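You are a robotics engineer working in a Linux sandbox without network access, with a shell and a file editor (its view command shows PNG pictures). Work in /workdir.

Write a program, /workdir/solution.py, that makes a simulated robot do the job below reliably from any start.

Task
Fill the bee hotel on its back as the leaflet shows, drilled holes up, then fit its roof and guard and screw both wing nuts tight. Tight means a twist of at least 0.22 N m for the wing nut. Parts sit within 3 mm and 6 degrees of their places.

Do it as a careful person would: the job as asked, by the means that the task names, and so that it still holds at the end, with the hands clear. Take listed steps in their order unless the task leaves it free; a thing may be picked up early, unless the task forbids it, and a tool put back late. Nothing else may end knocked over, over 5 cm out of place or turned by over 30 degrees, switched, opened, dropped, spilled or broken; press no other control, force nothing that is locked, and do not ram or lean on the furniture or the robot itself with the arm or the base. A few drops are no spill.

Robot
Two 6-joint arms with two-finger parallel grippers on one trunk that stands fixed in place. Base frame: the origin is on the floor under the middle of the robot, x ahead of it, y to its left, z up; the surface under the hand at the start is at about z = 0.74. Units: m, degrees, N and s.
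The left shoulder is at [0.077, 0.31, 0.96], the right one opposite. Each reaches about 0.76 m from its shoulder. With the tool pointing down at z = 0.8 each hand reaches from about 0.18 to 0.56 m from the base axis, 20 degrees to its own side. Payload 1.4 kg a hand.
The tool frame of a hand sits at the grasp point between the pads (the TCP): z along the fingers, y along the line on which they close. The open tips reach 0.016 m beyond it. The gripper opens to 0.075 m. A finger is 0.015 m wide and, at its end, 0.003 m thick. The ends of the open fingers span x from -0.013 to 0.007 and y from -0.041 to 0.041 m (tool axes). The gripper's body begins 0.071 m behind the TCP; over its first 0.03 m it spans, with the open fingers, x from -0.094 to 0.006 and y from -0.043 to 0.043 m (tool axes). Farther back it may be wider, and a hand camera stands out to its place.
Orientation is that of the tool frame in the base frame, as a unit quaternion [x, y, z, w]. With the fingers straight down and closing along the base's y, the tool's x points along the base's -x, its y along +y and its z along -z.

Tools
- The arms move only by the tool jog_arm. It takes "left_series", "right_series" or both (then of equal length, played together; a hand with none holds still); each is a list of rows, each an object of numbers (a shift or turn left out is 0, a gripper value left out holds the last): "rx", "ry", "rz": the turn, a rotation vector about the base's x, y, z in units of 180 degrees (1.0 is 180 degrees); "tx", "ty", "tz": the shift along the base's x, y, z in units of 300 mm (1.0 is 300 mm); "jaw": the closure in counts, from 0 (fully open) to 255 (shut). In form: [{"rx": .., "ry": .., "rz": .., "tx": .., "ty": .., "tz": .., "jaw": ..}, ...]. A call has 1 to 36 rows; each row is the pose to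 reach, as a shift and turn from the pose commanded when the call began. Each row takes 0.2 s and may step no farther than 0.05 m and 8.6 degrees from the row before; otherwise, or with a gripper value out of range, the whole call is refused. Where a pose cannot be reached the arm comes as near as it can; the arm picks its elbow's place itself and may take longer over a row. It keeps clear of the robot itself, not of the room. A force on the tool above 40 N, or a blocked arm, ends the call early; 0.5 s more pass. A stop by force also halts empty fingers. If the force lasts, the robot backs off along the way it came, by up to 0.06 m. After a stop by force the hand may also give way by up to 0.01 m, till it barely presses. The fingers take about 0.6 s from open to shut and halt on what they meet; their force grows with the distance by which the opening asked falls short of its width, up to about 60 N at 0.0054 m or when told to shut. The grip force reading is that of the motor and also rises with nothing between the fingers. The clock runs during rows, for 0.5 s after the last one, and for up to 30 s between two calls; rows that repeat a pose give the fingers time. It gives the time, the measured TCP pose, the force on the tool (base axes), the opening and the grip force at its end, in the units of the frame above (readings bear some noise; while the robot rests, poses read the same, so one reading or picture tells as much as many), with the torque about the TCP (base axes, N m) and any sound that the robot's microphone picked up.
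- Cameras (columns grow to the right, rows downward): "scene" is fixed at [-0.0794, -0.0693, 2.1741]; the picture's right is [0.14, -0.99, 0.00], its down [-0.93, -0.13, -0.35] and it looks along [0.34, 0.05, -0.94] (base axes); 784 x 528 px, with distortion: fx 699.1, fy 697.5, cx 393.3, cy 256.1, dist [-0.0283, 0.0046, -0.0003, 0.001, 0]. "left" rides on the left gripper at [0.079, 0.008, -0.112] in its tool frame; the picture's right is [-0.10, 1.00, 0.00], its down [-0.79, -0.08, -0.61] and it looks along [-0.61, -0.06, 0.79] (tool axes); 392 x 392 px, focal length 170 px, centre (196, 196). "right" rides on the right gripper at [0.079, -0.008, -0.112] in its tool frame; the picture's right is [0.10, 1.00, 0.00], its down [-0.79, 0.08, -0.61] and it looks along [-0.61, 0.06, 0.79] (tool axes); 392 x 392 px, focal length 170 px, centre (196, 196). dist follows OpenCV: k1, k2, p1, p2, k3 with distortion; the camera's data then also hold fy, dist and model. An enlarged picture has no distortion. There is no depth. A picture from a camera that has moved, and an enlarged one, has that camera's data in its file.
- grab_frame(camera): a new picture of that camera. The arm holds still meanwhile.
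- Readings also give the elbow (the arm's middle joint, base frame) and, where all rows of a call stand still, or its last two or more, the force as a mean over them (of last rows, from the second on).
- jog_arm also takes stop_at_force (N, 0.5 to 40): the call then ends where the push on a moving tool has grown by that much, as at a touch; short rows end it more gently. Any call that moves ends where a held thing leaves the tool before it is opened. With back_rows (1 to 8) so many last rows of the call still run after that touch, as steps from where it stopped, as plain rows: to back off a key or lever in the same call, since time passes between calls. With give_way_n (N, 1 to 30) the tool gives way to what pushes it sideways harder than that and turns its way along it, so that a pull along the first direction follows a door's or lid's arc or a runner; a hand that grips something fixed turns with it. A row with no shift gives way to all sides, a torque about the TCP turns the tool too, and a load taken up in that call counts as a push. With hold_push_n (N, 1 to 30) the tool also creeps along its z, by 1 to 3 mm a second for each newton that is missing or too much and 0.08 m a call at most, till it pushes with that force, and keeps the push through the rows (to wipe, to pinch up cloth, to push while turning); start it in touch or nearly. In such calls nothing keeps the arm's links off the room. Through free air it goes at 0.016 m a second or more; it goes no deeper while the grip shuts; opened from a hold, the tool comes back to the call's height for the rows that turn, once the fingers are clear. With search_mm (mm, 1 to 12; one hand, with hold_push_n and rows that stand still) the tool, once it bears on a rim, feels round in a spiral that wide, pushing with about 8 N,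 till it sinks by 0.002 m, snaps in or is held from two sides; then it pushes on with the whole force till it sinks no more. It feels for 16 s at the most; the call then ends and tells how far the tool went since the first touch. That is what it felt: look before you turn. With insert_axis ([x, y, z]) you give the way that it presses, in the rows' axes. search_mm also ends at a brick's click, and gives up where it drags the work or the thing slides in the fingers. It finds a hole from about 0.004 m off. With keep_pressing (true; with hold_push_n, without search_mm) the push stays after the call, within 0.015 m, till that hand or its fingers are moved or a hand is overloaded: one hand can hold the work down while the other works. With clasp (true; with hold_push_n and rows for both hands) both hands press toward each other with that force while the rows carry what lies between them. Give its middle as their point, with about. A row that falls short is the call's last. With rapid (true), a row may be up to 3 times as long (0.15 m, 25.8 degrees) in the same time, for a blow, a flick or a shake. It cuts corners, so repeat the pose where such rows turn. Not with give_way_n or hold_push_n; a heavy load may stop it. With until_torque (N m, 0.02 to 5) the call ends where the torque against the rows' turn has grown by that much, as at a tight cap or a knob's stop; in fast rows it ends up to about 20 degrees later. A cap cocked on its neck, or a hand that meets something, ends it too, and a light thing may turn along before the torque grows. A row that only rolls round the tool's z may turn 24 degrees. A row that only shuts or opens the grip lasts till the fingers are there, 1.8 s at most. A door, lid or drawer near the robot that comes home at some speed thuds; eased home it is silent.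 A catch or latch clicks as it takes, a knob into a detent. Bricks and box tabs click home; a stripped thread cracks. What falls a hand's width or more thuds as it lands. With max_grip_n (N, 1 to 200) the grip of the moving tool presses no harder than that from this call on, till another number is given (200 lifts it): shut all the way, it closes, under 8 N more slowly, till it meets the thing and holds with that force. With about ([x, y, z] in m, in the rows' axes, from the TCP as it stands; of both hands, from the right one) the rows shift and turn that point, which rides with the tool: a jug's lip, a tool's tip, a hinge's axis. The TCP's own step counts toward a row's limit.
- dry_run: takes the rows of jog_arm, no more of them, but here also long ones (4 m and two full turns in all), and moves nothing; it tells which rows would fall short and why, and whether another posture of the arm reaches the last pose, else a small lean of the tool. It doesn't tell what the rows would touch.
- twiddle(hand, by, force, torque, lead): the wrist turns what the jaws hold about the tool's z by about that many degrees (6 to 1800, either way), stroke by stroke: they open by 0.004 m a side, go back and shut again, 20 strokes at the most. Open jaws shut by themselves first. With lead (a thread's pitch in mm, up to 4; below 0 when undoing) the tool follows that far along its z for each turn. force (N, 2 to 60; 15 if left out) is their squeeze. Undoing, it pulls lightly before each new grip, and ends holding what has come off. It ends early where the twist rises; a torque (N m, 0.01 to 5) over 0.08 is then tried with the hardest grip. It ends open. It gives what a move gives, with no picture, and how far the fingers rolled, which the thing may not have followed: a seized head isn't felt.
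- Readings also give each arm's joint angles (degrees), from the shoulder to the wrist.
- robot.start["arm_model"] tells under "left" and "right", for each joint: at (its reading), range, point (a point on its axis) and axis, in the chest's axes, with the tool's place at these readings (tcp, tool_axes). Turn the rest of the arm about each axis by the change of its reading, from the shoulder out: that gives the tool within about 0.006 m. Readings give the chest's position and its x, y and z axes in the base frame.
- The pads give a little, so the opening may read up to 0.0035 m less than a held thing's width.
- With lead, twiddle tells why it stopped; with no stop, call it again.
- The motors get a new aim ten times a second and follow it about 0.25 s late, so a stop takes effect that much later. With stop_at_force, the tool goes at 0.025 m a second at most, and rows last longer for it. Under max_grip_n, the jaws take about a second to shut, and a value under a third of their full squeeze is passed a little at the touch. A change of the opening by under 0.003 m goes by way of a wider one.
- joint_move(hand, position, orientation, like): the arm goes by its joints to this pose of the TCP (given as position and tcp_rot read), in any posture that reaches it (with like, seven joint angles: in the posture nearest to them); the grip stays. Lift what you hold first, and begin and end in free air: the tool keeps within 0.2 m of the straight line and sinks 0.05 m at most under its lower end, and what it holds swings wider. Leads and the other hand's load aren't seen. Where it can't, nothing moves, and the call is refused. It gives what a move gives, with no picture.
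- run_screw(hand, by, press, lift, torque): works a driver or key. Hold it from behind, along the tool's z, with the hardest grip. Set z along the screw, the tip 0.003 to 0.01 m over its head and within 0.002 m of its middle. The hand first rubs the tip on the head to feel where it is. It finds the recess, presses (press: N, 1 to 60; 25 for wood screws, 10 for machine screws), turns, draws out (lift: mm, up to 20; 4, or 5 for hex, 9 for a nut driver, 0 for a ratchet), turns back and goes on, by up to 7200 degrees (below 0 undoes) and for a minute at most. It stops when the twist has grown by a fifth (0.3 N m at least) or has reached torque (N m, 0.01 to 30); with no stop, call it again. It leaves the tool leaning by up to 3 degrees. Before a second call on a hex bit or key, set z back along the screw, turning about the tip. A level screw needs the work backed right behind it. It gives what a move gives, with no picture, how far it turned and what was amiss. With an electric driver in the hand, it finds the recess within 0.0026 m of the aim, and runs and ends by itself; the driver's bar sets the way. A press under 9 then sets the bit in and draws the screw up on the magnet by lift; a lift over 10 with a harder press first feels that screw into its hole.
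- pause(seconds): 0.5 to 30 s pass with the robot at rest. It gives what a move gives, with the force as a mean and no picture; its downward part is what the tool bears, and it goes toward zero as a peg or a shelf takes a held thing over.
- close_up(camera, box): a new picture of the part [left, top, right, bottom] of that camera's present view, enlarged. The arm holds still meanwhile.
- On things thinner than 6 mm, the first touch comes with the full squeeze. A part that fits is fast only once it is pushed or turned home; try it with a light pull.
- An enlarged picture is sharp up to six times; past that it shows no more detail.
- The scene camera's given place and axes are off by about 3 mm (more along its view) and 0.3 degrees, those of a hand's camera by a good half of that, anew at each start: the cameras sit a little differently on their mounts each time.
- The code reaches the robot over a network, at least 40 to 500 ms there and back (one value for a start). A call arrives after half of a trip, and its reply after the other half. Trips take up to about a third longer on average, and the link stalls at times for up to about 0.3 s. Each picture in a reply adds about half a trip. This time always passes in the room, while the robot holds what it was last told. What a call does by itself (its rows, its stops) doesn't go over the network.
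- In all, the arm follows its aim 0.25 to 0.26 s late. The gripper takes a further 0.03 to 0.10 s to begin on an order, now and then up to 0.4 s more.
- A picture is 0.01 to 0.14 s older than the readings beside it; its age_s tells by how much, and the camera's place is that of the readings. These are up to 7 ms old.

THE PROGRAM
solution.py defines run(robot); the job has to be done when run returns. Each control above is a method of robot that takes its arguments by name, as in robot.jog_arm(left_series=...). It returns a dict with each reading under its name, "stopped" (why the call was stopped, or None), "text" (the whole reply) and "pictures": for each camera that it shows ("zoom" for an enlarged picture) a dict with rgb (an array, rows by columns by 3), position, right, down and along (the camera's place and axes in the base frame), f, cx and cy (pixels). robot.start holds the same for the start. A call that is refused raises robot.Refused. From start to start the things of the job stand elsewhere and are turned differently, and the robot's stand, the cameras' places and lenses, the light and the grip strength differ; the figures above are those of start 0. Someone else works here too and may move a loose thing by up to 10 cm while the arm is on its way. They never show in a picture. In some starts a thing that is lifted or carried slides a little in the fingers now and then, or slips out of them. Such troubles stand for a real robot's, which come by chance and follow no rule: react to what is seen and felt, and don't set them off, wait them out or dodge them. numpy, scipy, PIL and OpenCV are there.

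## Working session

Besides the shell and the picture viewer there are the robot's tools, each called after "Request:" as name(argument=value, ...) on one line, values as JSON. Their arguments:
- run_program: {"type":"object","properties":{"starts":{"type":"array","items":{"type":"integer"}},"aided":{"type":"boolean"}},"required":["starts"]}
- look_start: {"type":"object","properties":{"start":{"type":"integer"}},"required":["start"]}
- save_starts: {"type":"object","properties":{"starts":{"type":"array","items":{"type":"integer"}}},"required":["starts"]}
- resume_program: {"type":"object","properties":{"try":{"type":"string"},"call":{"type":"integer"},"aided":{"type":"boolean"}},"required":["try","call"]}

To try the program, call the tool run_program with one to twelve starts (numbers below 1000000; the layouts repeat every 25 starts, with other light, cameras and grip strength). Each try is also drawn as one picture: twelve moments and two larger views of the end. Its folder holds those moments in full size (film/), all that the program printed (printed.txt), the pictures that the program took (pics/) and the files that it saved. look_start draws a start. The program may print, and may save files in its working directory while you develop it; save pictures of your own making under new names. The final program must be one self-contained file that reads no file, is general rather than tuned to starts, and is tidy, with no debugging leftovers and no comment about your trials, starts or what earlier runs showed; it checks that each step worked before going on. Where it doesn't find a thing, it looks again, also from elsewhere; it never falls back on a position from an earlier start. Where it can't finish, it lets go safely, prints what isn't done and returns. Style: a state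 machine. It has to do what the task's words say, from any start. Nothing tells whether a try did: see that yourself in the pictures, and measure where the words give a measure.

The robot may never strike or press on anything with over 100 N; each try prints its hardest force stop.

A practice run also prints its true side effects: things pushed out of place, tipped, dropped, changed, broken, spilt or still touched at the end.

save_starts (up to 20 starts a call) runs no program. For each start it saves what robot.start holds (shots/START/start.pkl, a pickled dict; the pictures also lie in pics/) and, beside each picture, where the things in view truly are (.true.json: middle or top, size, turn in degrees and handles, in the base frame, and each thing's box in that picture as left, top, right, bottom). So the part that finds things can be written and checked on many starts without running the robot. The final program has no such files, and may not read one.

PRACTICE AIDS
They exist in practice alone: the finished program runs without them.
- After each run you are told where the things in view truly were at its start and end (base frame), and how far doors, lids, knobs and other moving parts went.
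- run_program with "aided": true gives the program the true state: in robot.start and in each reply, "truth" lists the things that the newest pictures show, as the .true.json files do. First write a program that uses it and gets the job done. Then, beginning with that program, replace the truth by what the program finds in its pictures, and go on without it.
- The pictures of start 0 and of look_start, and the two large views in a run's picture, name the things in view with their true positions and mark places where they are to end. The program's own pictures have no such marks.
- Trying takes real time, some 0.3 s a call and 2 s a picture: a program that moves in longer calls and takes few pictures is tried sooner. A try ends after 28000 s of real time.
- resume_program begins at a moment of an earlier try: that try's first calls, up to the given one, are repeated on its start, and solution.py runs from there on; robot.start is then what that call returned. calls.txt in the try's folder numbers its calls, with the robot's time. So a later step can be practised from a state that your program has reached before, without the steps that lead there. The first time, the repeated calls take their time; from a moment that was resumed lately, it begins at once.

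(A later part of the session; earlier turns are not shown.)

Request:
run_program(starts=[0,26,52,78,4,30,56,7,33,59,10,36])

```text
start 0: the simulator could not run this start; take another

start 26: the program ran to its end; ended at 954 s after 393 calls; force stops 0; side effects: hotel long is still touched; picture: runs/027_start26/film.png
truly, at the start (base frame, m): hotel case middle [0.461, 0.04, 0.787], turned -141.0 degrees; long divider middle [0.555, 0.39, 0.777], turned -90.0 degrees; short divider middle [0.5, 0.39, 0.777], turned -90.0 degrees; bamboo cane middle [0.231, 0.398, 0.769], turned 175.0 degrees; bamboo cane middle [0.376, 0.414, 0.777], turned -21.0 degrees; bamboo cane middle [0.354, 0.368, 0.777], turned 38.0 degrees; bamboo cane middle [0.25, 0.074, 0.769], turned -101.0 degrees; bamboo cane middle [0.416, 0.325, 0.777], turned -105.0 degrees; bamboo cane middle [0.235, 0.351, 0.769], turned -79.0 degrees; nesting tube middle [0.439, 0.236, 0.777], turned 110.0 degrees; nesting tube middle [0.505, 0.521, 0.769], turned 32.0 degrees; nesting tube middle [0.432, 0.441, 0.777], turned -156.0 degrees; nesting tube middle [0.69, 0.409, 0.769], turned 117.0 degrees; drilled block middle [0.549, 0.251, 0.777], turned 144.0 degrees; drilled block middle [0.371, 0.498, 0.776], turned -34.0 degrees; birch log middle [0.67, 0.324, 0.769], turned 106.0 degrees
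truly, at the end (base frame, m): hotel case middle [0.372, 0.049, 0.787], turned -120.0 degrees; long divider middle [0.37, 0.05, 0.851], turned -120.0 degrees; short divider middle [0.5, 0.39, 0.777], turned -90.0 degrees; bamboo cane middle [0.231, 0.398, 0.769], turned 175.0 degrees; bamboo cane middle [0.376, 0.414, 0.777], turned -21.0 degrees; bamboo cane middle [0.354, 0.368, 0.777], turned 38.0 degrees; bamboo cane middle [0.25, 0.074, 0.769], turned -101.0 degrees; bamboo cane middle [0.416, 0.325, 0.777], turned -105.0 degrees; bamboo cane middle [0.235, 0.351, 0.769], turned -79.0 degrees; nesting tube middle [0.439, 0.236, 0.777], turned 110.0 degrees; nesting tube middle [0.505, 0.521, 0.769], turned 32.0 degrees; nesting tube middle [0.432, 0.441, 0.777], turned -156.0 degrees; nesting tube middle [0.69, 0.409, 0.769], turned 117.0 degrees; drilled block middle [0.549, 0.251, 0.777], turned 144.0 degrees; drilled block middle [0.371, 0.498, 0.776], turned -34.0 degrees; birch log middle [0.67, 0.324, 0.769], turned 106.0 degrees
stopped

start 52: the program ran to its end; ended at 1012 s after 480 calls; force stops 0; side effects: hotel block1 is still touched; picture: runs/027_start52/film.png
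truly, at the start (base frame, m): hotel case middle [0.477, 0.046, 0.787], turned -104.0 degrees; long divider middle [0.605, 0.39, 0.777], turned -90.0 degrees; short divider middle [0.55, 0.39, 0.777], turned -90.0 degrees; bamboo cane middle [0.477, 0.578, 0.769], turned 101.0 degrees; bamboo cane middle [0.579, 0.458, 0.777], turned -5.0 degrees; bamboo cane middle [0.282, 0.34, 0.769], turned -152.0 degrees; bamboo cane middle [0.329, 0.131, 0.769], turned 19.0 degrees; bamboo cane middle [0.301, 0.252, 0.769], turned 119.0 degrees; bamboo cane middle [0.514, 0.399, 0.777], turned -91.0 degrees; nesting tube middle [0.361, 0.532, 0.751], turned 180.0 degrees; nesting tube middle [0.342, 0.066, 0.769], turned -178.0 degrees; nesting tube middle [0.48, 0.529, 0.751], turned 173.0 degrees; nesting tube middle [0.339, 0.301, 0.777], turned 128.0 degrees; drilled block middle [0.569, 0.586, 0.769], turned 55.0 degrees; drilled block middle [0.667, 0.322, 0.769], turned 139.0 degrees; birch log middle [0.565, 0.231, 0.777], turned -25.0 degrees
truly, at the end (base frame, m): hotel case middle [0.407, 0.054, 0.787], turned -120.0 degrees; long divider middle [0.404, 0.057, 0.781], turned -120.0 degrees; short divider middle [0.404, 0.057, 0.781], turned -30.0 degrees; bamboo cane middle [0.579, 0.458, 0.777], turned -5.0 degrees; bamboo cane middle [0.373, 0.093, 0.781], turned 179.0 degrees; bamboo cane middle [0.329, 0.131, 0.769], turned 19.0 degrees; bamboo cane middle [0.396, 0.079, 0.781], turned 104.0 degrees; bamboo cane middle [0.514, 0.399, 0.777], turned -91.0 degrees; nesting tube middle [0.408, 0.03, 0.781], turned -83.0 degrees; nesting tube middle [0.431, 0.016, 0.781], turned 170.0 degrees; nesting tube middle [0.392, 0.003, 0.781], turned 82.0 degrees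; nesting tube middle [0.415, -0.011, 0.781], turned 113.0 degrees; drilled block middle [0.367, 0.057, 0.781], turned -120.0 degrees; drilled block middle [0.669, 0.321, 0.799], turned 139.0 degrees; birch log middle [0.565, 0.231, 0.777], turned -25.0 degrees; gable roof middle [0.537, -0.43, 0.787], turned 165.0 degrees
verify: the drilled block is not right down
stopped

start 78: the program ran to its end; ended at 1004 s after 457 calls; force stops 0; side effects: none; picture: runs/027_start78/film.png
truly, at the start (base frame, m): hotel case middle [0.476, -0.005, 0.787], turned -90.0 degrees; long divider middle [0.605, 0.34, 0.777], turned -90.0 degrees; short divider middle [0.55, 0.34, 0.777], turned -90.0 degrees; bamboo cane middle [0.368, 0.489, 0.769], turned -175.0 degrees; bamboo cane middle [0.374, 0.419, 0.777], turned 127.0 degrees; bamboo cane middle [0.588, 0.198, 0.777], turned -164.0 degrees; bamboo cane middle [0.675, 0.273, 0.769], turned -116.0 degrees; bamboo cane middle [0.421, 0.36, 0.777], turned 176.0 degrees; bamboo cane middle [0.445, 0.49, 0.769], turned -174.0 degrees; nesting tube middle [0.287, 0.372, 0.769], turned 127.0 degrees; nesting tube middle [0.316, 0.097, 0.769], turned -31.0 degrees; nesting tube middle [0.37, 0.378, 0.777], turned -5.0 degrees; nesting tube middle [0.364, 0.046, 0.769], turned 69.0 degrees; drilled block middle [0.292, 0.449, 0.773], turned 88.0 degrees; drilled block middle [0.393, 0.307, 0.777], turned 57.0 degrees; birch log middle [0.532, 0.223, 0.777], turned 166.0 degrees
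truly, at the end (base frame, m): hotel case middle [0.386, 0.002, 0.787], turned 120.0 degrees; long divider middle [0.39, 0.005, 0.781], turned 120.0 degrees; short divider middle [0.39, 0.005, 0.781], turned 30.0 degrees; bamboo cane middle [0.404, 0.37, 0.777], turned 130.0 degrees; bamboo cane middle [0.587, 0.199, 0.777], turned -164.0 degrees; bamboo cane middle [0.675, 0.273, 0.769], turned -116.0 degrees; bamboo cane middle [0.445, 0.49, 0.769], turned -174.0 degrees; nesting tube middle [0.325, 0.028, 0.781], turned 97.0 degrees; nesting tube middle [0.341, 0.001, 0.781], turned -75.0 degrees; nesting tube middle [0.365, 0.013, 0.781], turned -51.0 degrees; nesting tube middle [0.348, 0.042, 0.781], turned 113.0 degrees; drilled block middle [0.336, 0.501, 0.769], turned 120.0 degrees; drilled block middle [0.406, 0.038, 0.781], turned 120.0 degrees; birch log middle [0.532, 0.224, 0.777], turned 166.0 degrees; gable roof middle [0.613, -0.407, 0.791], turned 172.0 degrees; mesh guard middle [0.479, -0.201, 0.766], turned 80.0 degrees
stopped

start 4: the program ran to its end; ended at 64 s after 53 calls; force stops 0; side effects: none; picture: runs/027_start4/film.png
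truly, at the start (base frame, m): hotel case middle [0.402, 0.036, 0.787], turned -29.0 degrees; long divider middle [0.605, 0.39, 0.777], turned -90.0 degrees; short divider middle [0.55, 0.39, 0.777], turned -90.0 degrees; bamboo cane middle [0.419, 0.578, 0.769], turned -123.0 degrees; bamboo cane middle [0.499, 0.558, 0.769], turned -125.0 degrees; bamboo cane middle [0.376, 0.548, 0.769], turned -74.0 degrees; bamboo cane middle [0.44, 0.178, 0.769], turned -143.0 degrees; bamboo cane middle [0.559, 0.264, 0.777], turned 179.0 degrees; bamboo cane middle [0.514, 0.249, 0.777], turned -108.0 degrees; nesting tube middle [0.492, 0.144, 0.751], turned -178.0 degrees; nesting tube middle [0.43, 0.307, 0.777], turned -69.0 degrees; nesting tube middle [0.274, 0.163, 0.751], turned 125.0 degrees; nesting tube middle [0.702, 0.323, 0.769], turned -172.0 degrees; drilled block middle [0.327, 0.328, 0.777], turned 2.0 degrees; drilled block middle [0.373, 0.435, 0.777], turned 176.0 degrees; birch log middle [0.598, 0.168, 0.773], turned -110.0 degrees
truly, at the end (base frame, m): hotel case middle [0.402, 0.036, 0.787], turned -29.0 degrees; long divider middle [0.605, 0.39, 0.777], turned -90.0 degrees; short divider middle [0.55, 0.39, 0.777], turned -90.0 degrees; bamboo cane middle [0.376, 0.548, 0.769], turned -74.0 degrees; bamboo cane middle [0.44, 0.178, 0.769], turned -143.0 degrees; bamboo cane middle [0.559, 0.264, 0.777], turned 179.0 degrees; bamboo cane middle [0.514, 0.249, 0.777], turned -108.0 degrees; nesting tube middle [0.492, 0.144, 0.751], turned -178.0 degrees; nesting tube middle [0.274, 0.163, 0.751], turned 125.0 degrees; nesting tube middle [0.702, 0.323, 0.769], turned -172.0 degrees; drilled block middle [0.327, 0.328, 0.777], turned 2.0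 degrees; drilled block middle [0.373, 0.435, 0.777], turned 176.0 degrees; birch log middle [0.598, 0.168, 0.773], turned -110.0 degrees; gable roof middle [0.573, -0.362, 0.791], turned -110.0 degrees; mesh guard middle [0.387, -0.235, 0.768], turned 114.0 degrees; wing nut middle [0.447, -0.421, 0.747], turned 2.0 degrees
calibrate: the goal is out of reach
calibrate: it found no way there; nothing moved
calibrate: it found no way there; nothing moved
calibrate: it found no way there; nothing moved
calibrate: it found no way there; nothing moved
calibrate: it found no way there; nothing moved
calibrate: it found no way there; nothing moved
calibrate: it found no way there; nothing moved
calibrate: it found no way there; nothing moved
calibrate: it found no way there; nothing moved
calibrate: it found no way there; nothing moved
calibrate: it found no way there; nothing moved
calibrate: it found no way there; nothing moved
Not done: 1 x long divider, 1 x short divider, 6 x bamboo cane, 4 x nesting tube, 2 x drilled block, 1 x birch log, 1 x roof, 1 x guard, 2 x wing nut.
finish: the goal is out of reach

start 30: the program did not end by itself; ended at 195 s after 112 calls; force stops 0; side effects: none; picture: runs/027_start30/film.png
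truly, at the start (base frame, m): hotel case middle [0.392, -0.011, 0.787], turned -122.0 degrees; long divider middle [0.605, 0.34, 0.777], turned -90.0 degrees; short divider middle [0.55, 0.34, 0.777], turned -90.0 degrees; bamboo cane middle [0.294, 0.418, 0.769], turned 139.0 degrees; bamboo cane middle [0.354, 0.392, 0.777], turned -43.0 degrees; bamboo cane middle [0.542, 0.475, 0.748], turned 180.0 degrees; bamboo cane middle [0.614, 0.131, 0.769], turned 103.0 degrees; bamboo cane middle [0.543, 0.228, 0.777], turned -137.0 degrees; bamboo cane middle [0.565, -0.036, 0.769], turned -146.0 degrees; nesting tube middle [0.276, 0.129, 0.751], turned 113.0 degrees; nesting tube middle [0.416, 0.378, 0.777], turned 98.0 degrees; nesting tube middle [0.693, 0.384, 0.769], turned 137.0 degrees; nesting tube middle [0.561, 0.147, 0.777], turned -33.0 degrees; drilled block middle [0.435, 0.489, 0.755], turned 64.0 degrees; drilled block middle [0.474, 0.264, 0.777], turned 149.0 degrees; birch log middle [0.48, 0.196, 0.777], turned -1.0 degrees
truly, at the end (base frame, m): hotel case middle [0.392, -0.011, 0.787], turned -122.0 degrees; long divider middle [0.605, 0.34, 0.777], turned -90.0 degrees; short divider middle [0.55, 0.34, 0.777], turned -90.0 degrees; bamboo cane middle [0.294, 0.418, 0.769], turned 139.0 degrees; bamboo cane middle [0.354, 0.392, 0.777], turned -43.0 degrees; bamboo cane middle [0.614, 0.131, 0.769], turned 103.0 degrees; bamboo cane middle [0.543, 0.228, 0.777], turned -137.0 degrees; bamboo cane middle [0.565, -0.036, 0.769], turned -146.0 degrees; nesting tube middle [0.276, 0.129, 0.751], turned 113.0 degrees; nesting tube middle [0.416, 0.378, 0.777], turned 98.0 degrees; nesting tube middle [0.693, 0.384, 0.769], turned 137.0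 degrees; nesting tube middle [0.561, 0.147, 0.777], turned -33.0 degrees; drilled block middle [0.435, 0.489, 0.755], turned 64.0 degrees; drilled block middle [0.474, 0.264, 0.777], turned 149.0 degrees; birch log middle [0.48, 0.196, 0.777], turned -1.0 degrees; gable roof middle [0.652, -0.327, 0.79], turned -39.0 degrees

start 56: the program ran to its end; ended at 1079 s after 458 calls; force stops 0; side effects: none; picture: runs/027_start56/film.png
truly, at the start (base frame, m): hotel case middle [0.476, -0.055, 0.787], turned -90.0 degrees; long divider middle [0.605, 0.29, 0.777], turned -90.0 degrees; short divider middle [0.55, 0.29, 0.777], turned -90.0 degrees; bamboo cane middle [0.327, 0.015, 0.769], turned 163.0 degrees; bamboo cane middle [0.383, 0.324, 0.777], turned -36.0 degrees; bamboo cane middle [0.521, 0.373, 0.777], turned -90.0 degrees; bamboo cane middle [0.498, 0.151, 0.777], turned -45.0 degrees; bamboo cane middle [0.594, -0.146, 0.769], turned -105.0 degrees; bamboo cane middle [0.292, -0.092, 0.769], turned 88.0 degrees; nesting tube middle [0.33, 0.3, 0.777], turned 74.0 degrees; nesting tube middle [0.356, -0.03, 0.769], turned -3.0 degrees; nesting tube middle [0.427, 0.418, 0.769], turned 55.0 degrees; nesting tube middle [0.316, 0.429, 0.769], turned -25.0 degrees; drilled block middle [0.611, 0.063, 0.773], turned 139.0 degrees; drilled block middle [0.531, 0.096, 0.777], turned 88.0 degrees; birch log middle [0.778, 0.269, 0.769], turned -134.0 degrees
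truly, at the end (base frame, m): hotel case middle [0.388, -0.037, 0.787], turned 120.0 degrees; long divider middle [0.605, 0.29, 0.777], turned -90.0 degrees; short divider middle [0.55, 0.29, 0.777], turned -90.0 degrees; bamboo cane middle [0.379, 0.157, 0.777], turned -166.0 degrees; bamboo cane middle [0.383, 0.324, 0.777], turned -36.0 degrees; bamboo cane middle [0.521, 0.373, 0.777], turned -90.0 degrees; bamboo cane middle [0.498, 0.151, 0.777], turned -45.0 degrees; bamboo cane middle [0.594, -0.146, 0.769], turned -105.0 degrees; bamboo cane middle [0.347, -0.576, 0.769], turned 52.0 degrees; nesting tube middle [0.33, 0.3, 0.777], turned 74.0 degrees; nesting tube middle [0.431, -0.443, 0.777], turned -152.0 degrees; nesting tube middle [0.427, 0.418, 0.769], turned 55.0 degrees; nesting tube middle [0.316, 0.429, 0.769], turned -25.0 degrees; drilled block middle [0.611, 0.063, 0.773], turned 139.0 degrees; drilled block middle [0.409, -0.002, 0.781], turned 120.0 degrees; birch log middle [0.384, -0.082, 0.781], turned -88.0 degrees
pick: the birch log left the fingers
stopped

start 7: the program ran to its end; ended at 969 s after 393 calls; force stops 0; side effects: hotel long is still touched; picture: runs/027_start7/film.png
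truly, at the start (base frame, m): hotel case middle [0.367, -0.019, 0.787], turned -91.0 degrees; long divider middle [0.555, 0.29, 0.777], turned -90.0 degrees; short divider middle [0.5, 0.29, 0.777], turned -90.0 degrees; bamboo cane middle [0.352, 0.181, 0.777], turned 74.0 degrees; bamboo cane middle [0.451, 0.29, 0.777], turned 155.0 degrees; bamboo cane middle [0.468, 0.429, 0.748], turned -179.0 degrees; bamboo cane middle [0.582, 0.203, 0.777], turned 94.0 degrees; bamboo cane middle [0.372, 0.439, 0.769], turned -159.0 degrees; bamboo cane middle [0.553, -0.107, 0.769], turned -127.0 degrees; nesting tube middle [0.371, 0.482, 0.769], turned -19.0 degrees; nesting tube middle [0.25, 0.018, 0.769], turned 111.0 degrees; nesting tube middle [0.566, 0.041, 0.751], turned -5.0 degrees; nesting tube middle [0.679, 0.282, 0.769], turned -114.0 degrees; drilled block middle [0.649, 0.389, 0.769], turned -161.0 degrees; drilled block middle [0.463, 0.122, 0.777], turned 85.0 degrees; birch log middle [0.411, 0.372, 0.777], turned -158.0 degrees
truly, at the end (base frame, m): hotel case middle [0.373, -0.028, 0.787], turned -88.0 degrees; long divider middle [0.368, -0.029, 0.852], turned -88.0 degrees; short divider middle [0.5, 0.29, 0.777], turned -90.0 degrees; bamboo cane middle [0.352, 0.181, 0.777], turned 74.0 degrees; bamboo cane middle [0.451, 0.29, 0.777], turned 155.0 degrees; bamboo cane middle [0.468, 0.429, 0.748], turned -179.0 degrees; bamboo cane middle [0.582, 0.203, 0.777], turned 94.0 degrees; bamboo cane middle [0.372, 0.439, 0.769], turned -159.0 degrees; bamboo cane middle [0.553, -0.107, 0.769], turned -127.0 degrees; nesting tube middle [0.371, 0.482, 0.769], turned -19.0 degrees; nesting tube middle [0.25, 0.018, 0.769], turned 111.0 degrees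; nesting tube middle [0.566, 0.041, 0.751], turned -5.0 degrees; nesting tube middle [0.679, 0.282, 0.769], turned -114.0 degrees; drilled block middle [0.649, 0.389, 0.769], turned -161.0 degrees; drilled block middle [0.463, 0.122, 0.777], turned 85.0 degrees; birch log middle [0.411, 0.372, 0.777], turned -158.0 degrees
carry: the way is out of reach
stopped

start 33: the program ran to its end; ended at 1028 s after 448 calls; force stops 0; side effects: none; picture: runs/027_start33/film.png
truly, at the start (base frame, m): hotel case middle [0.493, 0.079, 0.787], turned -91.0 degrees; long divider middle [0.655, 0.39, 0.777], turned -90.0 degrees; short divider middle [0.6, 0.39, 0.777], turned -90.0 degrees; bamboo cane middle [0.44, 0.194, 0.777], turned -167.0 degrees; bamboo cane middle [0.474, 0.484, 0.777], turned -7.0 degrees; bamboo cane middle [0.524, 0.42, 0.777], turned 20.0 degrees; bamboo cane middle [0.459, 0.234, 0.777], turned -139.0 degrees; bamboo cane middle [0.332, 0.352, 0.769], turned -17.0 degrees; bamboo cane middle [0.38, -0.011, 0.769], turned -149.0 degrees; nesting tube middle [0.58, 0.197, 0.777], turned 89.0 degrees; nesting tube middle [0.727, 0.361, 0.769], turned -121.0 degrees; nesting tube middle [0.375, 0.132, 0.769], turned -17.0 degrees; nesting tube middle [0.331, 0.266, 0.769], turned 67.0 degrees; drilled block middle [0.519, 0.253, 0.777], turned 44.0 degrees; drilled block middle [0.539, 0.563, 0.769], turned -110.0 degrees; birch log middle [0.686, 0.015, 0.769], turned -22.0 degrees
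truly, at the end (base frame, m): hotel case middle [0.426, 0.06, 0.787], turned 90.0 degrees; long divider middle [0.655, 0.39, 0.777], turned -90.0 degrees; short divider middle [0.6, 0.39, 0.777], turned -90.0 degrees; bamboo cane middle [0.44, 0.194, 0.777], turned -167.0 degrees; bamboo cane middle [0.474, 0.484, 0.777], turned -7.0 degrees; bamboo cane middle [0.459, 0.234, 0.777], turned -139.0 degrees; bamboo cane middle [0.332, 0.352, 0.769], turned -17.0 degrees; bamboo cane middle [0.394, -0.383, 0.769], turned 114.0 degrees; nesting tube middle [0.58, 0.197, 0.777], turned 89.0 degrees; nesting tube middle [0.727, 0.361, 0.769], turned -121.0 degrees; nesting tube middle [0.427, 0.322, 0.777], turned 57.0 degrees; nesting tube middle [0.331, 0.266, 0.769], turned 67.0 degrees; drilled block middle [0.544, 0.348, 0.777], turned 38.0 degrees; drilled block middle [0.461, 0.081, 0.781], turned -90.0 degrees; birch log middle [0.4, 0.024, 0.781], turned -22.0 degrees; gable roof middle [0.323, 0.059, 0.783], turned 90.0 degrees
carry: the roof did not go in
stopped

start 59: the program ran to its end; ended at 1182 s after 483 calls; force stops 0; side effects: none; picture: runs/027_start59/film.png
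truly, at the start (base frame, m): hotel case middle [0.447, -0.059, 0.787], turned 15.0 degrees; long divider middle [0.605, 0.29, 0.777], turned -90.0 degrees; short divider middle [0.55, 0.29, 0.777], turned -90.0 degrees; bamboo cane middle [0.281, 0.073, 0.769], turned -159.0 degrees; bamboo cane middle [0.283, 0.355, 0.769], turned -113.0 degrees; bamboo cane middle [0.581, -0.001, 0.769], turned -141.0 degrees; bamboo cane middle [0.507, 0.223, 0.777], turned 53.0 degrees; bamboo cane middle [0.316, -0.148, 0.769], turned -141.0 degrees; bamboo cane middle [0.623, -0.156, 0.769], turned -171.0 degrees; nesting tube middle [0.3, 0.401, 0.769], turned 129.0 degrees; nesting tube middle [0.384, 0.316, 0.777], turned -75.0 degrees; nesting tube middle [0.281, 0.259, 0.769], turned 144.0 degrees; nesting tube middle [0.313, 0.019, 0.769], turned -120.0 degrees; drilled block middle [0.37, 0.449, 0.769], turned 135.0 degrees; drilled block middle [0.726, 0.239, 0.769], turned 96.0 degrees; birch log middle [0.497, 0.079, 0.775], turned 97.0 degrees
truly, at the end (base frame, m): hotel case middle [0.402, -0.06, 0.787], turned 119.0 degrees; long divider middle [0.605, 0.29, 0.777], turned -90.0 degrees; short divider middle [0.55, 0.29, 0.777], turned -90.0 degrees; bamboo cane middle [0.281, 0.073, 0.769], turned -159.0 degrees; bamboo cane middle [0.283, 0.355, 0.769], turned -113.0 degrees; bamboo cane middle [0.581, -0.001, 0.769], turned -141.0 degrees; bamboo cane middle [0.507, 0.223, 0.777], turned 53.0 degrees; bamboo cane middle [0.393, -0.477, 0.777], turned -171.0 degrees; bamboo cane middle [0.623, -0.156, 0.769], turned -171.0 degrees; nesting tube middle [0.3, 0.401, 0.769], turned 129.0 degrees; nesting tube middle [0.384, 0.316, 0.777], turned -75.0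 degrees; nesting tube middle [0.281, 0.259, 0.769], turned 144.0 degrees; nesting tube middle [0.313, 0.019, 0.769], turned -120.0 degrees; drilled block middle [0.424, -0.026, 0.781], turned -61.0 degrees; drilled block middle [0.726, 0.239, 0.769], turned 96.0 degrees; birch log middle [0.397, -0.105, 0.781], turned 35.0 degrees
stopped

start 10: the program ran to its end; ended at 961 s after 407 calls; force stops 0; side effects: hotel long is still touched; picture: runs/027_start10/film.png
truly, at the start (base frame, m): hotel case middle [0.447, 0.024, 0.787], turned 94.0 degrees; long divider middle [0.605, 0.34, 0.777], turned -90.0 degrees; short divider middle [0.55, 0.34, 0.777], turned -90.0 degrees; bamboo cane middle [0.457, 0.198, 0.777], turned -45.0 degrees; bamboo cane middle [0.28, 0.28, 0.769], turned -82.0 degrees; bamboo cane middle [0.318, 0.052, 0.769], turned -122.0 degrees; bamboo cane middle [0.531, 0.196, 0.777], turned -55.0 degrees; bamboo cane middle [0.617, 0.08, 0.769], turned -7.0 degrees; bamboo cane middle [0.483, 0.39, 0.777], turned -18.0 degrees; nesting tube middle [0.41, 0.163, 0.777], turned 173.0 degrees; nesting tube middle [0.32, 0.108, 0.769], turned 35.0 degrees; nesting tube middle [0.299, 0.215, 0.769], turned 162.0 degrees; nesting tube middle [0.286, 0.478, 0.751], turned -168.0 degrees; drilled block middle [0.458, 0.478, 0.769], turned 146.0 degrees; drilled block middle [0.559, 0.484, 0.755], turned -130.0 degrees; birch log middle [0.49, 0.275, 0.777], turned 147.0 degrees
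truly, at the end (base frame, m): hotel case middle [0.404, -0.003, 0.787], turned 62.0 degrees; long divider middle [0.42, -0.005, 0.859], turned 61.0 degrees; short divider middle [0.55, 0.34, 0.777], turned -90.0 degrees; bamboo cane middle [0.457, 0.198, 0.777], turned -45.0 degrees; bamboo cane middle [0.28, 0.28, 0.769], turned -82.0 degrees; bamboo cane middle [0.318, 0.052, 0.769], turned -122.0 degrees; bamboo cane middle [0.531, 0.196, 0.777], turned -55.0 degrees; bamboo cane middle [0.617, 0.08, 0.769], turned -7.0 degrees; bamboo cane middle [0.483, 0.39, 0.777], turned -18.0 degrees; nesting tube middle [0.41, 0.163, 0.777], turned 173.0 degrees; nesting tube middle [0.32, 0.108, 0.769], turned 35.0 degrees; nesting tube middle [0.299, 0.215, 0.769], turned 162.0 degrees; nesting tube middle [0.286, 0.478, 0.751], turned -168.0 degrees; drilled block middle [0.458, 0.478, 0.769], turned 146.0 degrees; drilled block middle [0.559, 0.484, 0.755], turned -130.0 degrees; birch log middle [0.49, 0.275, 0.777], turned 147.0 degrees
carry: the way is out of reach
stopped

start 36: the program ran to its end; ended at 1001 s after 511 calls; force stops 0; side effects: none; picture: runs/027_start36/film.png
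truly, at the start (base frame, m): hotel case middle [0.387, -0.061, 0.787], turned -171.0 degrees; long divider middle [0.605, 0.29, 0.777], turned -90.0 degrees; short divider middle [0.55, 0.29, 0.777], turned -90.0 degrees; bamboo cane middle [0.387, 0.131, 0.777], turned 13.0 degrees; bamboo cane middle [0.576, 0.037, 0.769], turned 102.0 degrees; bamboo cane middle [0.472, 0.462, 0.769], turned 123.0 degrees; bamboo cane middle [0.332, 0.274, 0.777], turned 179.0 degrees; bamboo cane middle [0.422, 0.159, 0.777], turned -6.0 degrees; nesting tube middle [0.299, 0.209, 0.769], turned 102.0 degrees; nesting tube middle [0.437, 0.374, 0.777], turned 143.0 degrees; nesting tube middle [0.519, -0.005, 0.769], turned -16.0 degrees; nesting tube middle [0.366, 0.445, 0.769], turned 56.0 degrees; drilled block middle [0.553, 0.112, 0.777], turned 164.0 degrees; drilled block middle [0.495, 0.402, 0.775], turned -178.0 degrees; birch log middle [0.66, 0.205, 0.773], turned -91.0 degrees; gable roof middle [0.557, -0.414, 0.791], turned 77.0 degrees
truly, at the end (base frame, m): hotel case middle [0.386, -0.03, 0.787], turned 90.0 degrees; long divider middle [0.39, -0.03, 0.781], turned -90.0 degrees; short divider middle [0.391, -0.03, 0.781], turned 0.0 degrees; bamboo cane middle [0.803, 0.216, 0.769], turned -138.0 degrees; bamboo cane middle [0.387, 0.132, 0.777], turned 14.0 degrees; bamboo cane middle [0.576, 0.037, 0.769], turned 102.0 degrees; bamboo cane middle [0.472, 0.462, 0.769], turned 123.0 degrees; bamboo cane middle [0.408, -0.046, 0.781], turned 164.0 degrees; bamboo cane middle [0.435, -0.045, 0.781], turned -51.0 degrees; nesting tube middle [0.346, -0.01, 0.781], turned 122.0 degrees; nesting tube middle [0.346, 0.022, 0.781], turned 89.0 degrees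; nesting tube middle [0.372, -0.01, 0.781], turned -16.0 degrees; nesting tube middle [0.373, 0.022, 0.781], turned 56.0 degrees; drilled block middle [0.553, 0.113, 0.777], turned 165.0 degrees; drilled block middle [0.337, 0.511, 0.769], turned 135.0 degrees; birch log middle [0.66, 0.206, 0.773], turned -92.0 degrees
stopped
```

```bash
cd /workdir; for s in 7 26 10; do echo == $s; grep -A400 CARRY runs/027_start$s/log.txt | grep -v "^[A-Z]* [0-9]* t" | cut -c1-250 | tail -n +1 | awk '/TRIAL/{print $2,$3,$4; next} /SETBACK|Traceback|!/{print}' | paste -sd'|' ; done; ls runs/027_start30 runs/027_start0; cat runs/027_start30/log.txt | cut -c1-200; cat runs/027_start4/log.txt | cut -c1-200 | head
```

```text
== 7
spiral ok 10s|raster ok 18s|tap fail 27s|peck ok 9s|tilt fail 18s|      ! 183 stopped in row 6 (left hand): it sank and bears again, or is held from two sides; the commanded pose is now the measured one|builtin ok 34s|spiral ok 10s|raster ok 18s|tap direct 2s|peck direct 4s|tilt fail 17s|      ! 239 left hand out of reach, approached as far as the arm can: row 17 (row 17: joint 4 at its end (1 is at the shoulder); short by 0.008 m and 0.0 degrees)|builtin ok 37s|spiral ok 19s|raster ok 10s|tap ok 10s|peck fail 24s|tilt fail 17s|spiral direct 2s|raster ok 10s|tap direct 2s|peck fail 24s|  SETBACK 343 Setback the way is out of reach|spiral ok 11s|raster ok 10s|tap fail 27s|peck ok 22s
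== 26
spiral ok 10s|raster ok 27s|tap direct 2s|peck direct 2s|tilt fail 17s|builtin fail 36s|spiral fail 27s|raster direct 2s|tap direct 2s|peck ok 23s|tilt ok 8s|builtin fail 36s|spiral fail 27s|raster direct 2s|tap direct 2s|peck ok 12s|tilt ok 9s|spiral fail 26s|raster ok 26s|tap direct 2s|peck direct 2s|tilt fail 17s|spiral ok 18s|raster fail 27s|tap direct 2s|peck ok 7s
== 10
spiral ok 10s|raster direct 2s|tap direct 2s|peck ok 8s|  SETBACK 189 Setback the way is out of reach|spiral ok 10s|raster fail 28s|tap direct 2s|peck ok 4s|tilt ok 10s|      ! 244 stopped in row 6 (left hand): it sank and bears again, or is held from two sides; the commanded pose is now the measured one|      ! 245 left hand out of reach, approached as far as the arm can: row 17 (row 17: joint 4 at its end (1 is at the shoulder); short by 0.005 m and 0.0 degrees)|builtin ok 30s|spiral ok 10s|raster direct 2s|tap ok 10s|peck ok 4s|tilt fail 17s|      ! 299 stopped in row 6 (left hand): it sank and bears again, or is held from two sides; the commanded pose is now the measured one|builtin ok 37s|spiral ok 10s|raster direct 2s|tap ok 10s|peck direct 3s|tilt ok 8s|spiral direct 2s|raster ok 18s|tap ok 10s|peck direct 2s|tilt ok 8s|spiral ok 11s|raster direct 2s|tap direct 2s
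runs/027_start0:
calls.pkl
log.txt
ov
pics
printed.txt
solution.py
st

runs/027_start30:
calls.pkl
calls.txt
film
film.png
log.txt
ov
pics
printed.txt
solution.py
st
CALIBRATE 0 t0 cpu1 #0
    calib [1.6 0.6 2.1 0.8 0.8 1.  1.9 1.4 1.2 1.  1.  1.5] ('left', array([-0.7,  0.3, -0.1,  2.7, -1.4, -0.3]), array([10. ,  2.4, -1. ])) ('right', array([-1.3,  0.5,  0.2, -0.8, -3.1,  1.4]), arra
SURVEY 31 t87 cpu13 #0
    again 112 q0.87 60 [-1.1  0.4 -0.6  0.2  0.1 -0.1]
CALIBRATE 0 t0 cpu1 #0
  SETBACK 16 Setback the goal is out of reach
RECOVER 16 t39 cpu6 #0
CALIBRATE 18 t42 cpu6 #0
  SETBACK 18 Refused it found no way there; nothing moved
RECOVER 18 t42 cpu6 #0
CALIBRATE 20 t44 cpu6 #0
  SETBACK 20 Refused it found no way there; nothing moved
RECOVER 20 t44 cpu6 #0
CALIBRATE 22 t46 cpu6 #0
```

```bash
cd /workdir; cat runs/027_start30/printed.txt | tail -5; cat runs/027_start0/printed.txt | tail -3; tail -3 runs/027_start0/log.txt | cut -c1-200; cat /sys/fs/cgroup/memory.max /sys/fs/cgroup/memory.peak 2>/dev/null; grep -i oom /sys/fs/cgroup/memory.events; dmesg 2>/dev/null | tail -3; for s in 7 26 10; do echo == $s; grep -E "TRIAL (spiral|raster)|load q|plan" runs/027_start$s/log.txt | cut -c1-220 ; done
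```

```text
    calib [1.5 0.6 0.5 0.6 0.7 0.9 0.6 0.8 0.4 0.4 0.6 1.2] ('left', array([-0.2,  0.3, -0. , -1.6,  0.9, -0.7]), array([-6.8, -2.8,  1.7])) ('right', array([-0.3,  0.2,  0.1, -4.4, -0.6, -3.7]), arra
SURVEY 31 t79 cpu14 #0
    again 112 q0.81 60 [ 0.2  0.5 -0.3  0.   0.1  0. ]
== 7
    plan l long divider (0.555 0.293 0.777) yaw 90 tilt 0 r0.49 lean 0 skew 0 gap 30 -> place lean 0 cost 0.8 0.2s
    plan l long divider (0.555 0.294 0.777) yaw 90 tilt 0 r0.49 lean 0 skew 0 gap 30 -> place lean 0 cost 0.8 0.0s
    hotel 124 q0.77 [ 1.  -0.8  1.3 -0.2 -0.2 -0.3] load q0.76 [ 0.2 -0.1 -0.1 -0.3  0.5 -0.1]  foot [-3.3  0.2 94.4]
  TRIAL spiral ok 10s off [ 0.2 -1.9  0.1] (1.1 -0.6 59 y0.1 p-0.2) (-0.0 -0.2 54 y0.3 p0.1) then(0.2 -0.0 46 y0.2 p-0.1)
  TRIAL raster ok 18s off [-1.2  2.  -0.3] (-0.8 0.9 59 y-0.4 p-0.1) (1.2 4.2 60 y-0.7 p-0.2) (2.7 -1.3 55 y-0.4 p-0.7) then(0.8 -0.7 45 y-0.0 p-0.4)
    hotel 187 q0.78 [ 1.3  1.8 -0.6  0.1 -0.   0.2] load q0.72 [-0.5 -0.3 -0.2 -0.  -0.1 -0. ]  foot [ 1.3  0.5 69.6]
  TRIAL spiral ok 10s off [-1.   2.   0.2] (-0.4 2.6 59 y0.1 p-0.2) (-0.7 0.4 52 y0.3 p-0.0) then(0.8 -0.2 43 y0.2 p-0.3)
  TRIAL raster ok 18s off [-0.4  2.1 -0. ] (0.5 1.9 59 y0.0 p-0.2) (0.3 1.9 60 y-0.3 p-0.1) (0.9 -0.3 54 y0.1 p-0.2) then(0.3 -0.5 44 y0.2 p-0.2)
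    hotel 242 q0.82 [ 5.2 -8.9  0.2  0.  -0.   3.6] load q0.75 [-0.6 -0.2 -0.3 -0.2  0.1 -0.1]  foot [-0.4  1.  69.1]
  TRIAL spiral ok 19s off [-0.9  1.2  0.3] (0.2 0.3 58 y0.4 p-0.1) (1.2 0.7 56 y0.3 p-0.4) (1.1 0.1 53 y0.2 p-0.4) then(1.4 0.3 47 y0.3 p-0.5)
  TRIAL raster ok 10s off [-0.9 -1.5  0.1] (0.5 1.1 57 y0.1 p-0.6) (1.5 -1.0 53 y0.3 p-0.4) then(1.7 -1.1 46 y0.2 p-0.3)
  TRIAL spiral direct 2s off [ 0.7  1.1 -0. ] (0.6 -0.5 52 y-0.1 p0.0) then(0.6 -0.5 42 y-0.0 p-0.0)
  TRIAL raster ok 10s off [ 1.2 -1.7 -0.3] (1.4 -0.3 58 y-0.2 p-0.2) (0.5 -1.0 53 y0.1 p0.2) then(0.8 -0.2 44 y0.0 p-0.1)
    hotel 346 q0.80 [ 0.3 -0.7  0.5 -0.1 -0.1 -0. ] load q0.76 [-0.2 -0.3 -0.2 -0.1  0.1 -0. ]  foot [-0.8  0.2 97.4]
  TRIAL spiral ok 11s off [ 0.2 -1.9  0.1] (0.1 -2.0 59 y0.1 p0.0) (-0.0 -1.1 55 y-0.0 p0.1) then(0.5 -0.4 47 y-0.0 p-0.1)
  TRIAL raster ok 10s off [-1.2  2.  -0.3] (-0.6 1.5 59 y-0.5 p-0.0) (0.2 -0.0 54 y-0.1 p0.1) then(0.3 0.1 45 y-0.0 p-0.1)
== 26
    plan l case (0.461 0.041 0.788) yaw -140 tilt 0 r0.48 lean 0 skew 0 gap 38 -> spot (0.37 0.06) yaw -120 tilt 0 lean 0 cost 7.2 0.2s
    plan l case (0.462 0.041 0.788) yaw -140 tilt 0 r0.48 lean 0 skew 0 gap 38 -> spot (0.37 0.06) yaw -120 tilt 0 lean 0 cost 7.2 0.2s
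     load q0.90 [ 0.7 -1.2  0.1  0.2  0.  -0. ]  
    plan l long divider (0.555 0.392 0.777) yaw 90 tilt 0 r0.50 lean 0 skew 0 gap 30 -> place lean 0 cost 1.1 0.2s
    plan l long divider (0.554 0.393 0.777) yaw 90 tilt 0 r0.50 lean 0 skew 0 gap 30 -> place lean 0 cost 1.1 0.0s
    hotel 144 q0.86 [ 1.3 -0.2  1.3 -0.3 -0.  -0.3] load q0.78 [ 0.3 -1.1  0.1  0.   0.  -0. ]  foot [ 0.4 -4.3 94.1]
  TRIAL spiral ok 10s off [ 0.7 -1.1 -0.2] (-0.7 0.0 58 y-0.1 p0.3) (-0.8 -1.9 52 y-0.3 p0.1) then(-0.4 -1.0 43 y0.1 p0.1)
  TRIAL raster ok 27s off [ 0.2  1.  -0.1] (0.2 1.0 59 y-0.1 p0.1) (0.1 2.4 60 y-0.1 p0.1) (0.4 6.9 60 y-0.3 p-0.0) (0.3 0.0 54 y0.0 p-0.0) then(0.3 -0.8 45 y0.0 p-0.2)
    hotel 202 q0.86 [ 0.2 -0.7  0.5 -0.1 -0.1 -0.1] load q0.82 [ 0.2 -1.1  0.2 -0.1 -0.2  0. ]  foot [-0.4  0.9 69.9]
  TRIAL spiral fail 27s off [ 0.3  1.6 -0.3] (0.8 2.2 59 y-0.3 p-0.1) (0.4 4.9 59 y-0.5 p0.1) (-1.9 4.7 58 y-0.6 p0.7) (-3.3 4.4 58 y-0.6 p0.8) then(-4.4 4.9 57 y-0.3 p1.1)
  TRIAL raster direct 2s off [ 1.2 -2.1  0.1] (0.0 -2.1 53 y0.3 p0.1) then(0.2 -0.8 44 y0.2 p0.2)
    hotel 264 q0.86 [-0.2 -1.1 -0.  -0.1 -0.  -0.1] load q0.81 [ 0.3 -1.1  0.3 -0.  -0.1 -0. ]  foot [-0.4  1.8 70.3]
  TRIAL spiral fail 27s off [-1.1  1.1  0.1] (-1.6 2.4 59 y0.1 p0.1) (-2.0 3.6 59 y0.2 p0.2) (-3.6 4.4 58 y-0.2 p0.6) (-3.9 4.3 58 y0.0 p0.7) then(-5.1 4.3 57 y-0.0 p1.2)
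  TRIAL raster direct 2s off [-1.  -1.9 -0.1] (-0.5 -0.8 56 y-0.1 p-0.2) then(-0.4 -0.5 48 y-0.1 p-0.1)
  TRIAL spiral fail 26s off [0.7 1.7 0. ] (0.5 2.1 58 y0.1 p-0.0) (0.4 4.8 58 y-0.2 p0.0) (-3.6 4.6 57 y-0.2 p1.1) (-4.3 4.3 57 y-0.1 p1.3) then(-4.9 4.7 55 y-0.2 p1.6)
  TRIAL raster ok 26s off [ 1.2  2.2 -0.3] (0.8 2.1 59 y-0.3 p0.1) (1.5 5.6 59 y-0.6 p-0.1) (2.3 7.0 59 y-0.3 p-0.2) (1.1 -0.2 53 y-0.2 p0.1) then(0.6 -1.0 42 y-0.1 p-0.1)
  TRIAL spiral ok 18s off [-1.1 -1.8  0.2] (-1.5 -1.9 58 y0.3 p0.2) (-1.7 -0.9 58 y0.3 p0.3) (0.0 -1.9 52 y0.2 p-0.2) then(0.6 -1.1 42 y0.1 p-0.2)
  TRIAL raster fail 27s off [-1.1  1.   0. ] (-0.9 1.3 58 y0.0 p-0.0) (-1.5 5.0 58 y-0.2 p0.2) (-3.0 4.9 58 y-0.1 p0.6) (-3.7 5.9 58 y-0.1 p0.7) then(-4.6 5.7 57 y-0.1 p0.9)
== 10
    plan l case (0.448 0.024 0.787) yaw 94 tilt 0 r0.48 lean 0 skew 0 gap 38 -> spot (0.41 -0.01) yaw 60 tilt 0 lean 0 cost 18.4 0.3s
    plan l case (0.449 0.025 0.787) yaw 94 tilt 0 r0.48 lean 0 skew 0 gap 38 -> spot (0.41 -0.01) yaw 60 tilt 0 lean 0 cost 18.4 0.4s
     load q0.89 [ 0.6 -0.1 -0.2 -0.2 -0.   0.1]  
    plan l long divider (0.605 0.343 0.777) yaw 90 tilt 0 r0.55 lean 7 skew 7 gap 30 -> place lean 0 cost 2.9 0.2s
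    plan l long divider (0.604 0.344 0.777) yaw 90 tilt 0 r0.55 lean 7 skew 7 gap 30 -> place lean 0 cost 3.0 0.0s
    hotel 145 q0.84 [ 3.5  0.8  2.  -0.4 -0.2  0.1] load q0.88 [ 0.  -0.3  0.   0.1  0.3  0.1]  foot [-3.   3.8 95.5]
  TRIAL spiral ok 10s off [-0.2  2.4 -0.1] (1.1 1.9 57 y0.2 p-0.1) (0.5 -0.1 54 y0.1 p0.1) then(0.3 -0.6 45 y0.0 p-0.0)
  TRIAL raster direct 2s off [-0.6 -2.3 -0.1] (-1.3 -1.4 51 y-0.3 p0.1) then(-1.1 -0.2 38 y-0.1 p0.2)
    hotel 192 q0.88 [ 0.2 -3.8 -0.6 -0.1  0.2  0.1] load q0.87 [-0.2 -0.3  0.1 -0.3  0.1 -0.1]  foot [ 0.1  2.3 97. ]
  TRIAL spiral ok 10s off [-0.2  2.4 -0.1] (0.4 2.0 57 y0.0 p0.0) (0.3 1.5 53 y0.1 p0.0) then(0.2 0.5 44 y0.1 p0.0)
  TRIAL raster fail 28s off [-0.6 -2.3 -0.1] (-1.3 -4.3 58 y-0.3 p0.1) (0.0 -1.5 58 y0.0 p-0.1) (-0.2 -0.4 57 y0.1 p0.0) (0.2 -2.7 57 y-0.4 p0.0) then(0.7 -4.0 57 y-0.2 p-0.0)
    hotel 248 q0.87 [ 0.2 -0.2  0.5 -0.  -0.1  0.1] load q0.85 [-0.2 -0.2  0.2 -0.2 -0.2 -0.2]  foot [ 0.1 -0.7 69.3]
  TRIAL spiral ok 10s off [ 1.2  2.5 -0.2] (-1.2 2.5 59 y-0.4 p0.2) (-0.5 1.3 53 y-0.1 p0.2) then(-0.7 0.3 53 y-0.2 p0.1)
  TRIAL raster direct 2s off [ 0.2  1.7 -0.1] (0.3 0.9 53 y0.1 p0.2) then(0.6 0.7 53 y0.1 p0.1)
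    hotel 303 q0.87 [ 0.3 -0.8 -0.1 -0.1 -0.   0.1] load q0.83 [-0.4 -0.1  0.1 -0.3 -0.4 -0.1]  foot [ 0.6 -1.2 71. ]
  TRIAL spiral ok 10s off [ 1.2 -1.4  0.1] (-1.0 -1.1 60 y-0.1 p0.2) (1.4 -5.5 55 y-0.2 p-0.2) then(1.6 -5.7 52 y0.2 p-0.1)
  TRIAL raster direct 2s off [-1.1  1.8  0.1] (-0.6 0.6 53 y0.4 p-0.0) then(-1.4 0.5 44 y0.4 p0.1)
  TRIAL spiral direct 2s off [-1.1  1.1  0.2] (-0.5 1.0 54 y0.3 p0.0) then(-0.6 0.8 50 y0.3 p0.0)
  TRIAL raster ok 18s off [-0.7 -2.   0.3] (-3.1 -3.7 61 y0.3 p0.5) (-2.5 -3.3 60 y0.5 p0.4) (0.2 -4.6 56 y0.2 p-0.2) then(0.1 -5.6 51 y0.1 p-0.1)
  TRIAL spiral ok 11s off [-0.6 -2.4  0.2] (1.4 5.0 65 y0.7 p-0.5) (-0.1 5.7 57 y0.3 p-0.1) then(0.9 6.0 47 y0.4 p-0.3)
  TRIAL raster direct 2s off [ 1.2 -2.4  0.2] (-1.1 6.2 54 y0.4 p0.2) then(0.0 6.4 47 y0.4 p0.0)grep: /sys/fs/cgroup/memory.events: No such file or directory
```

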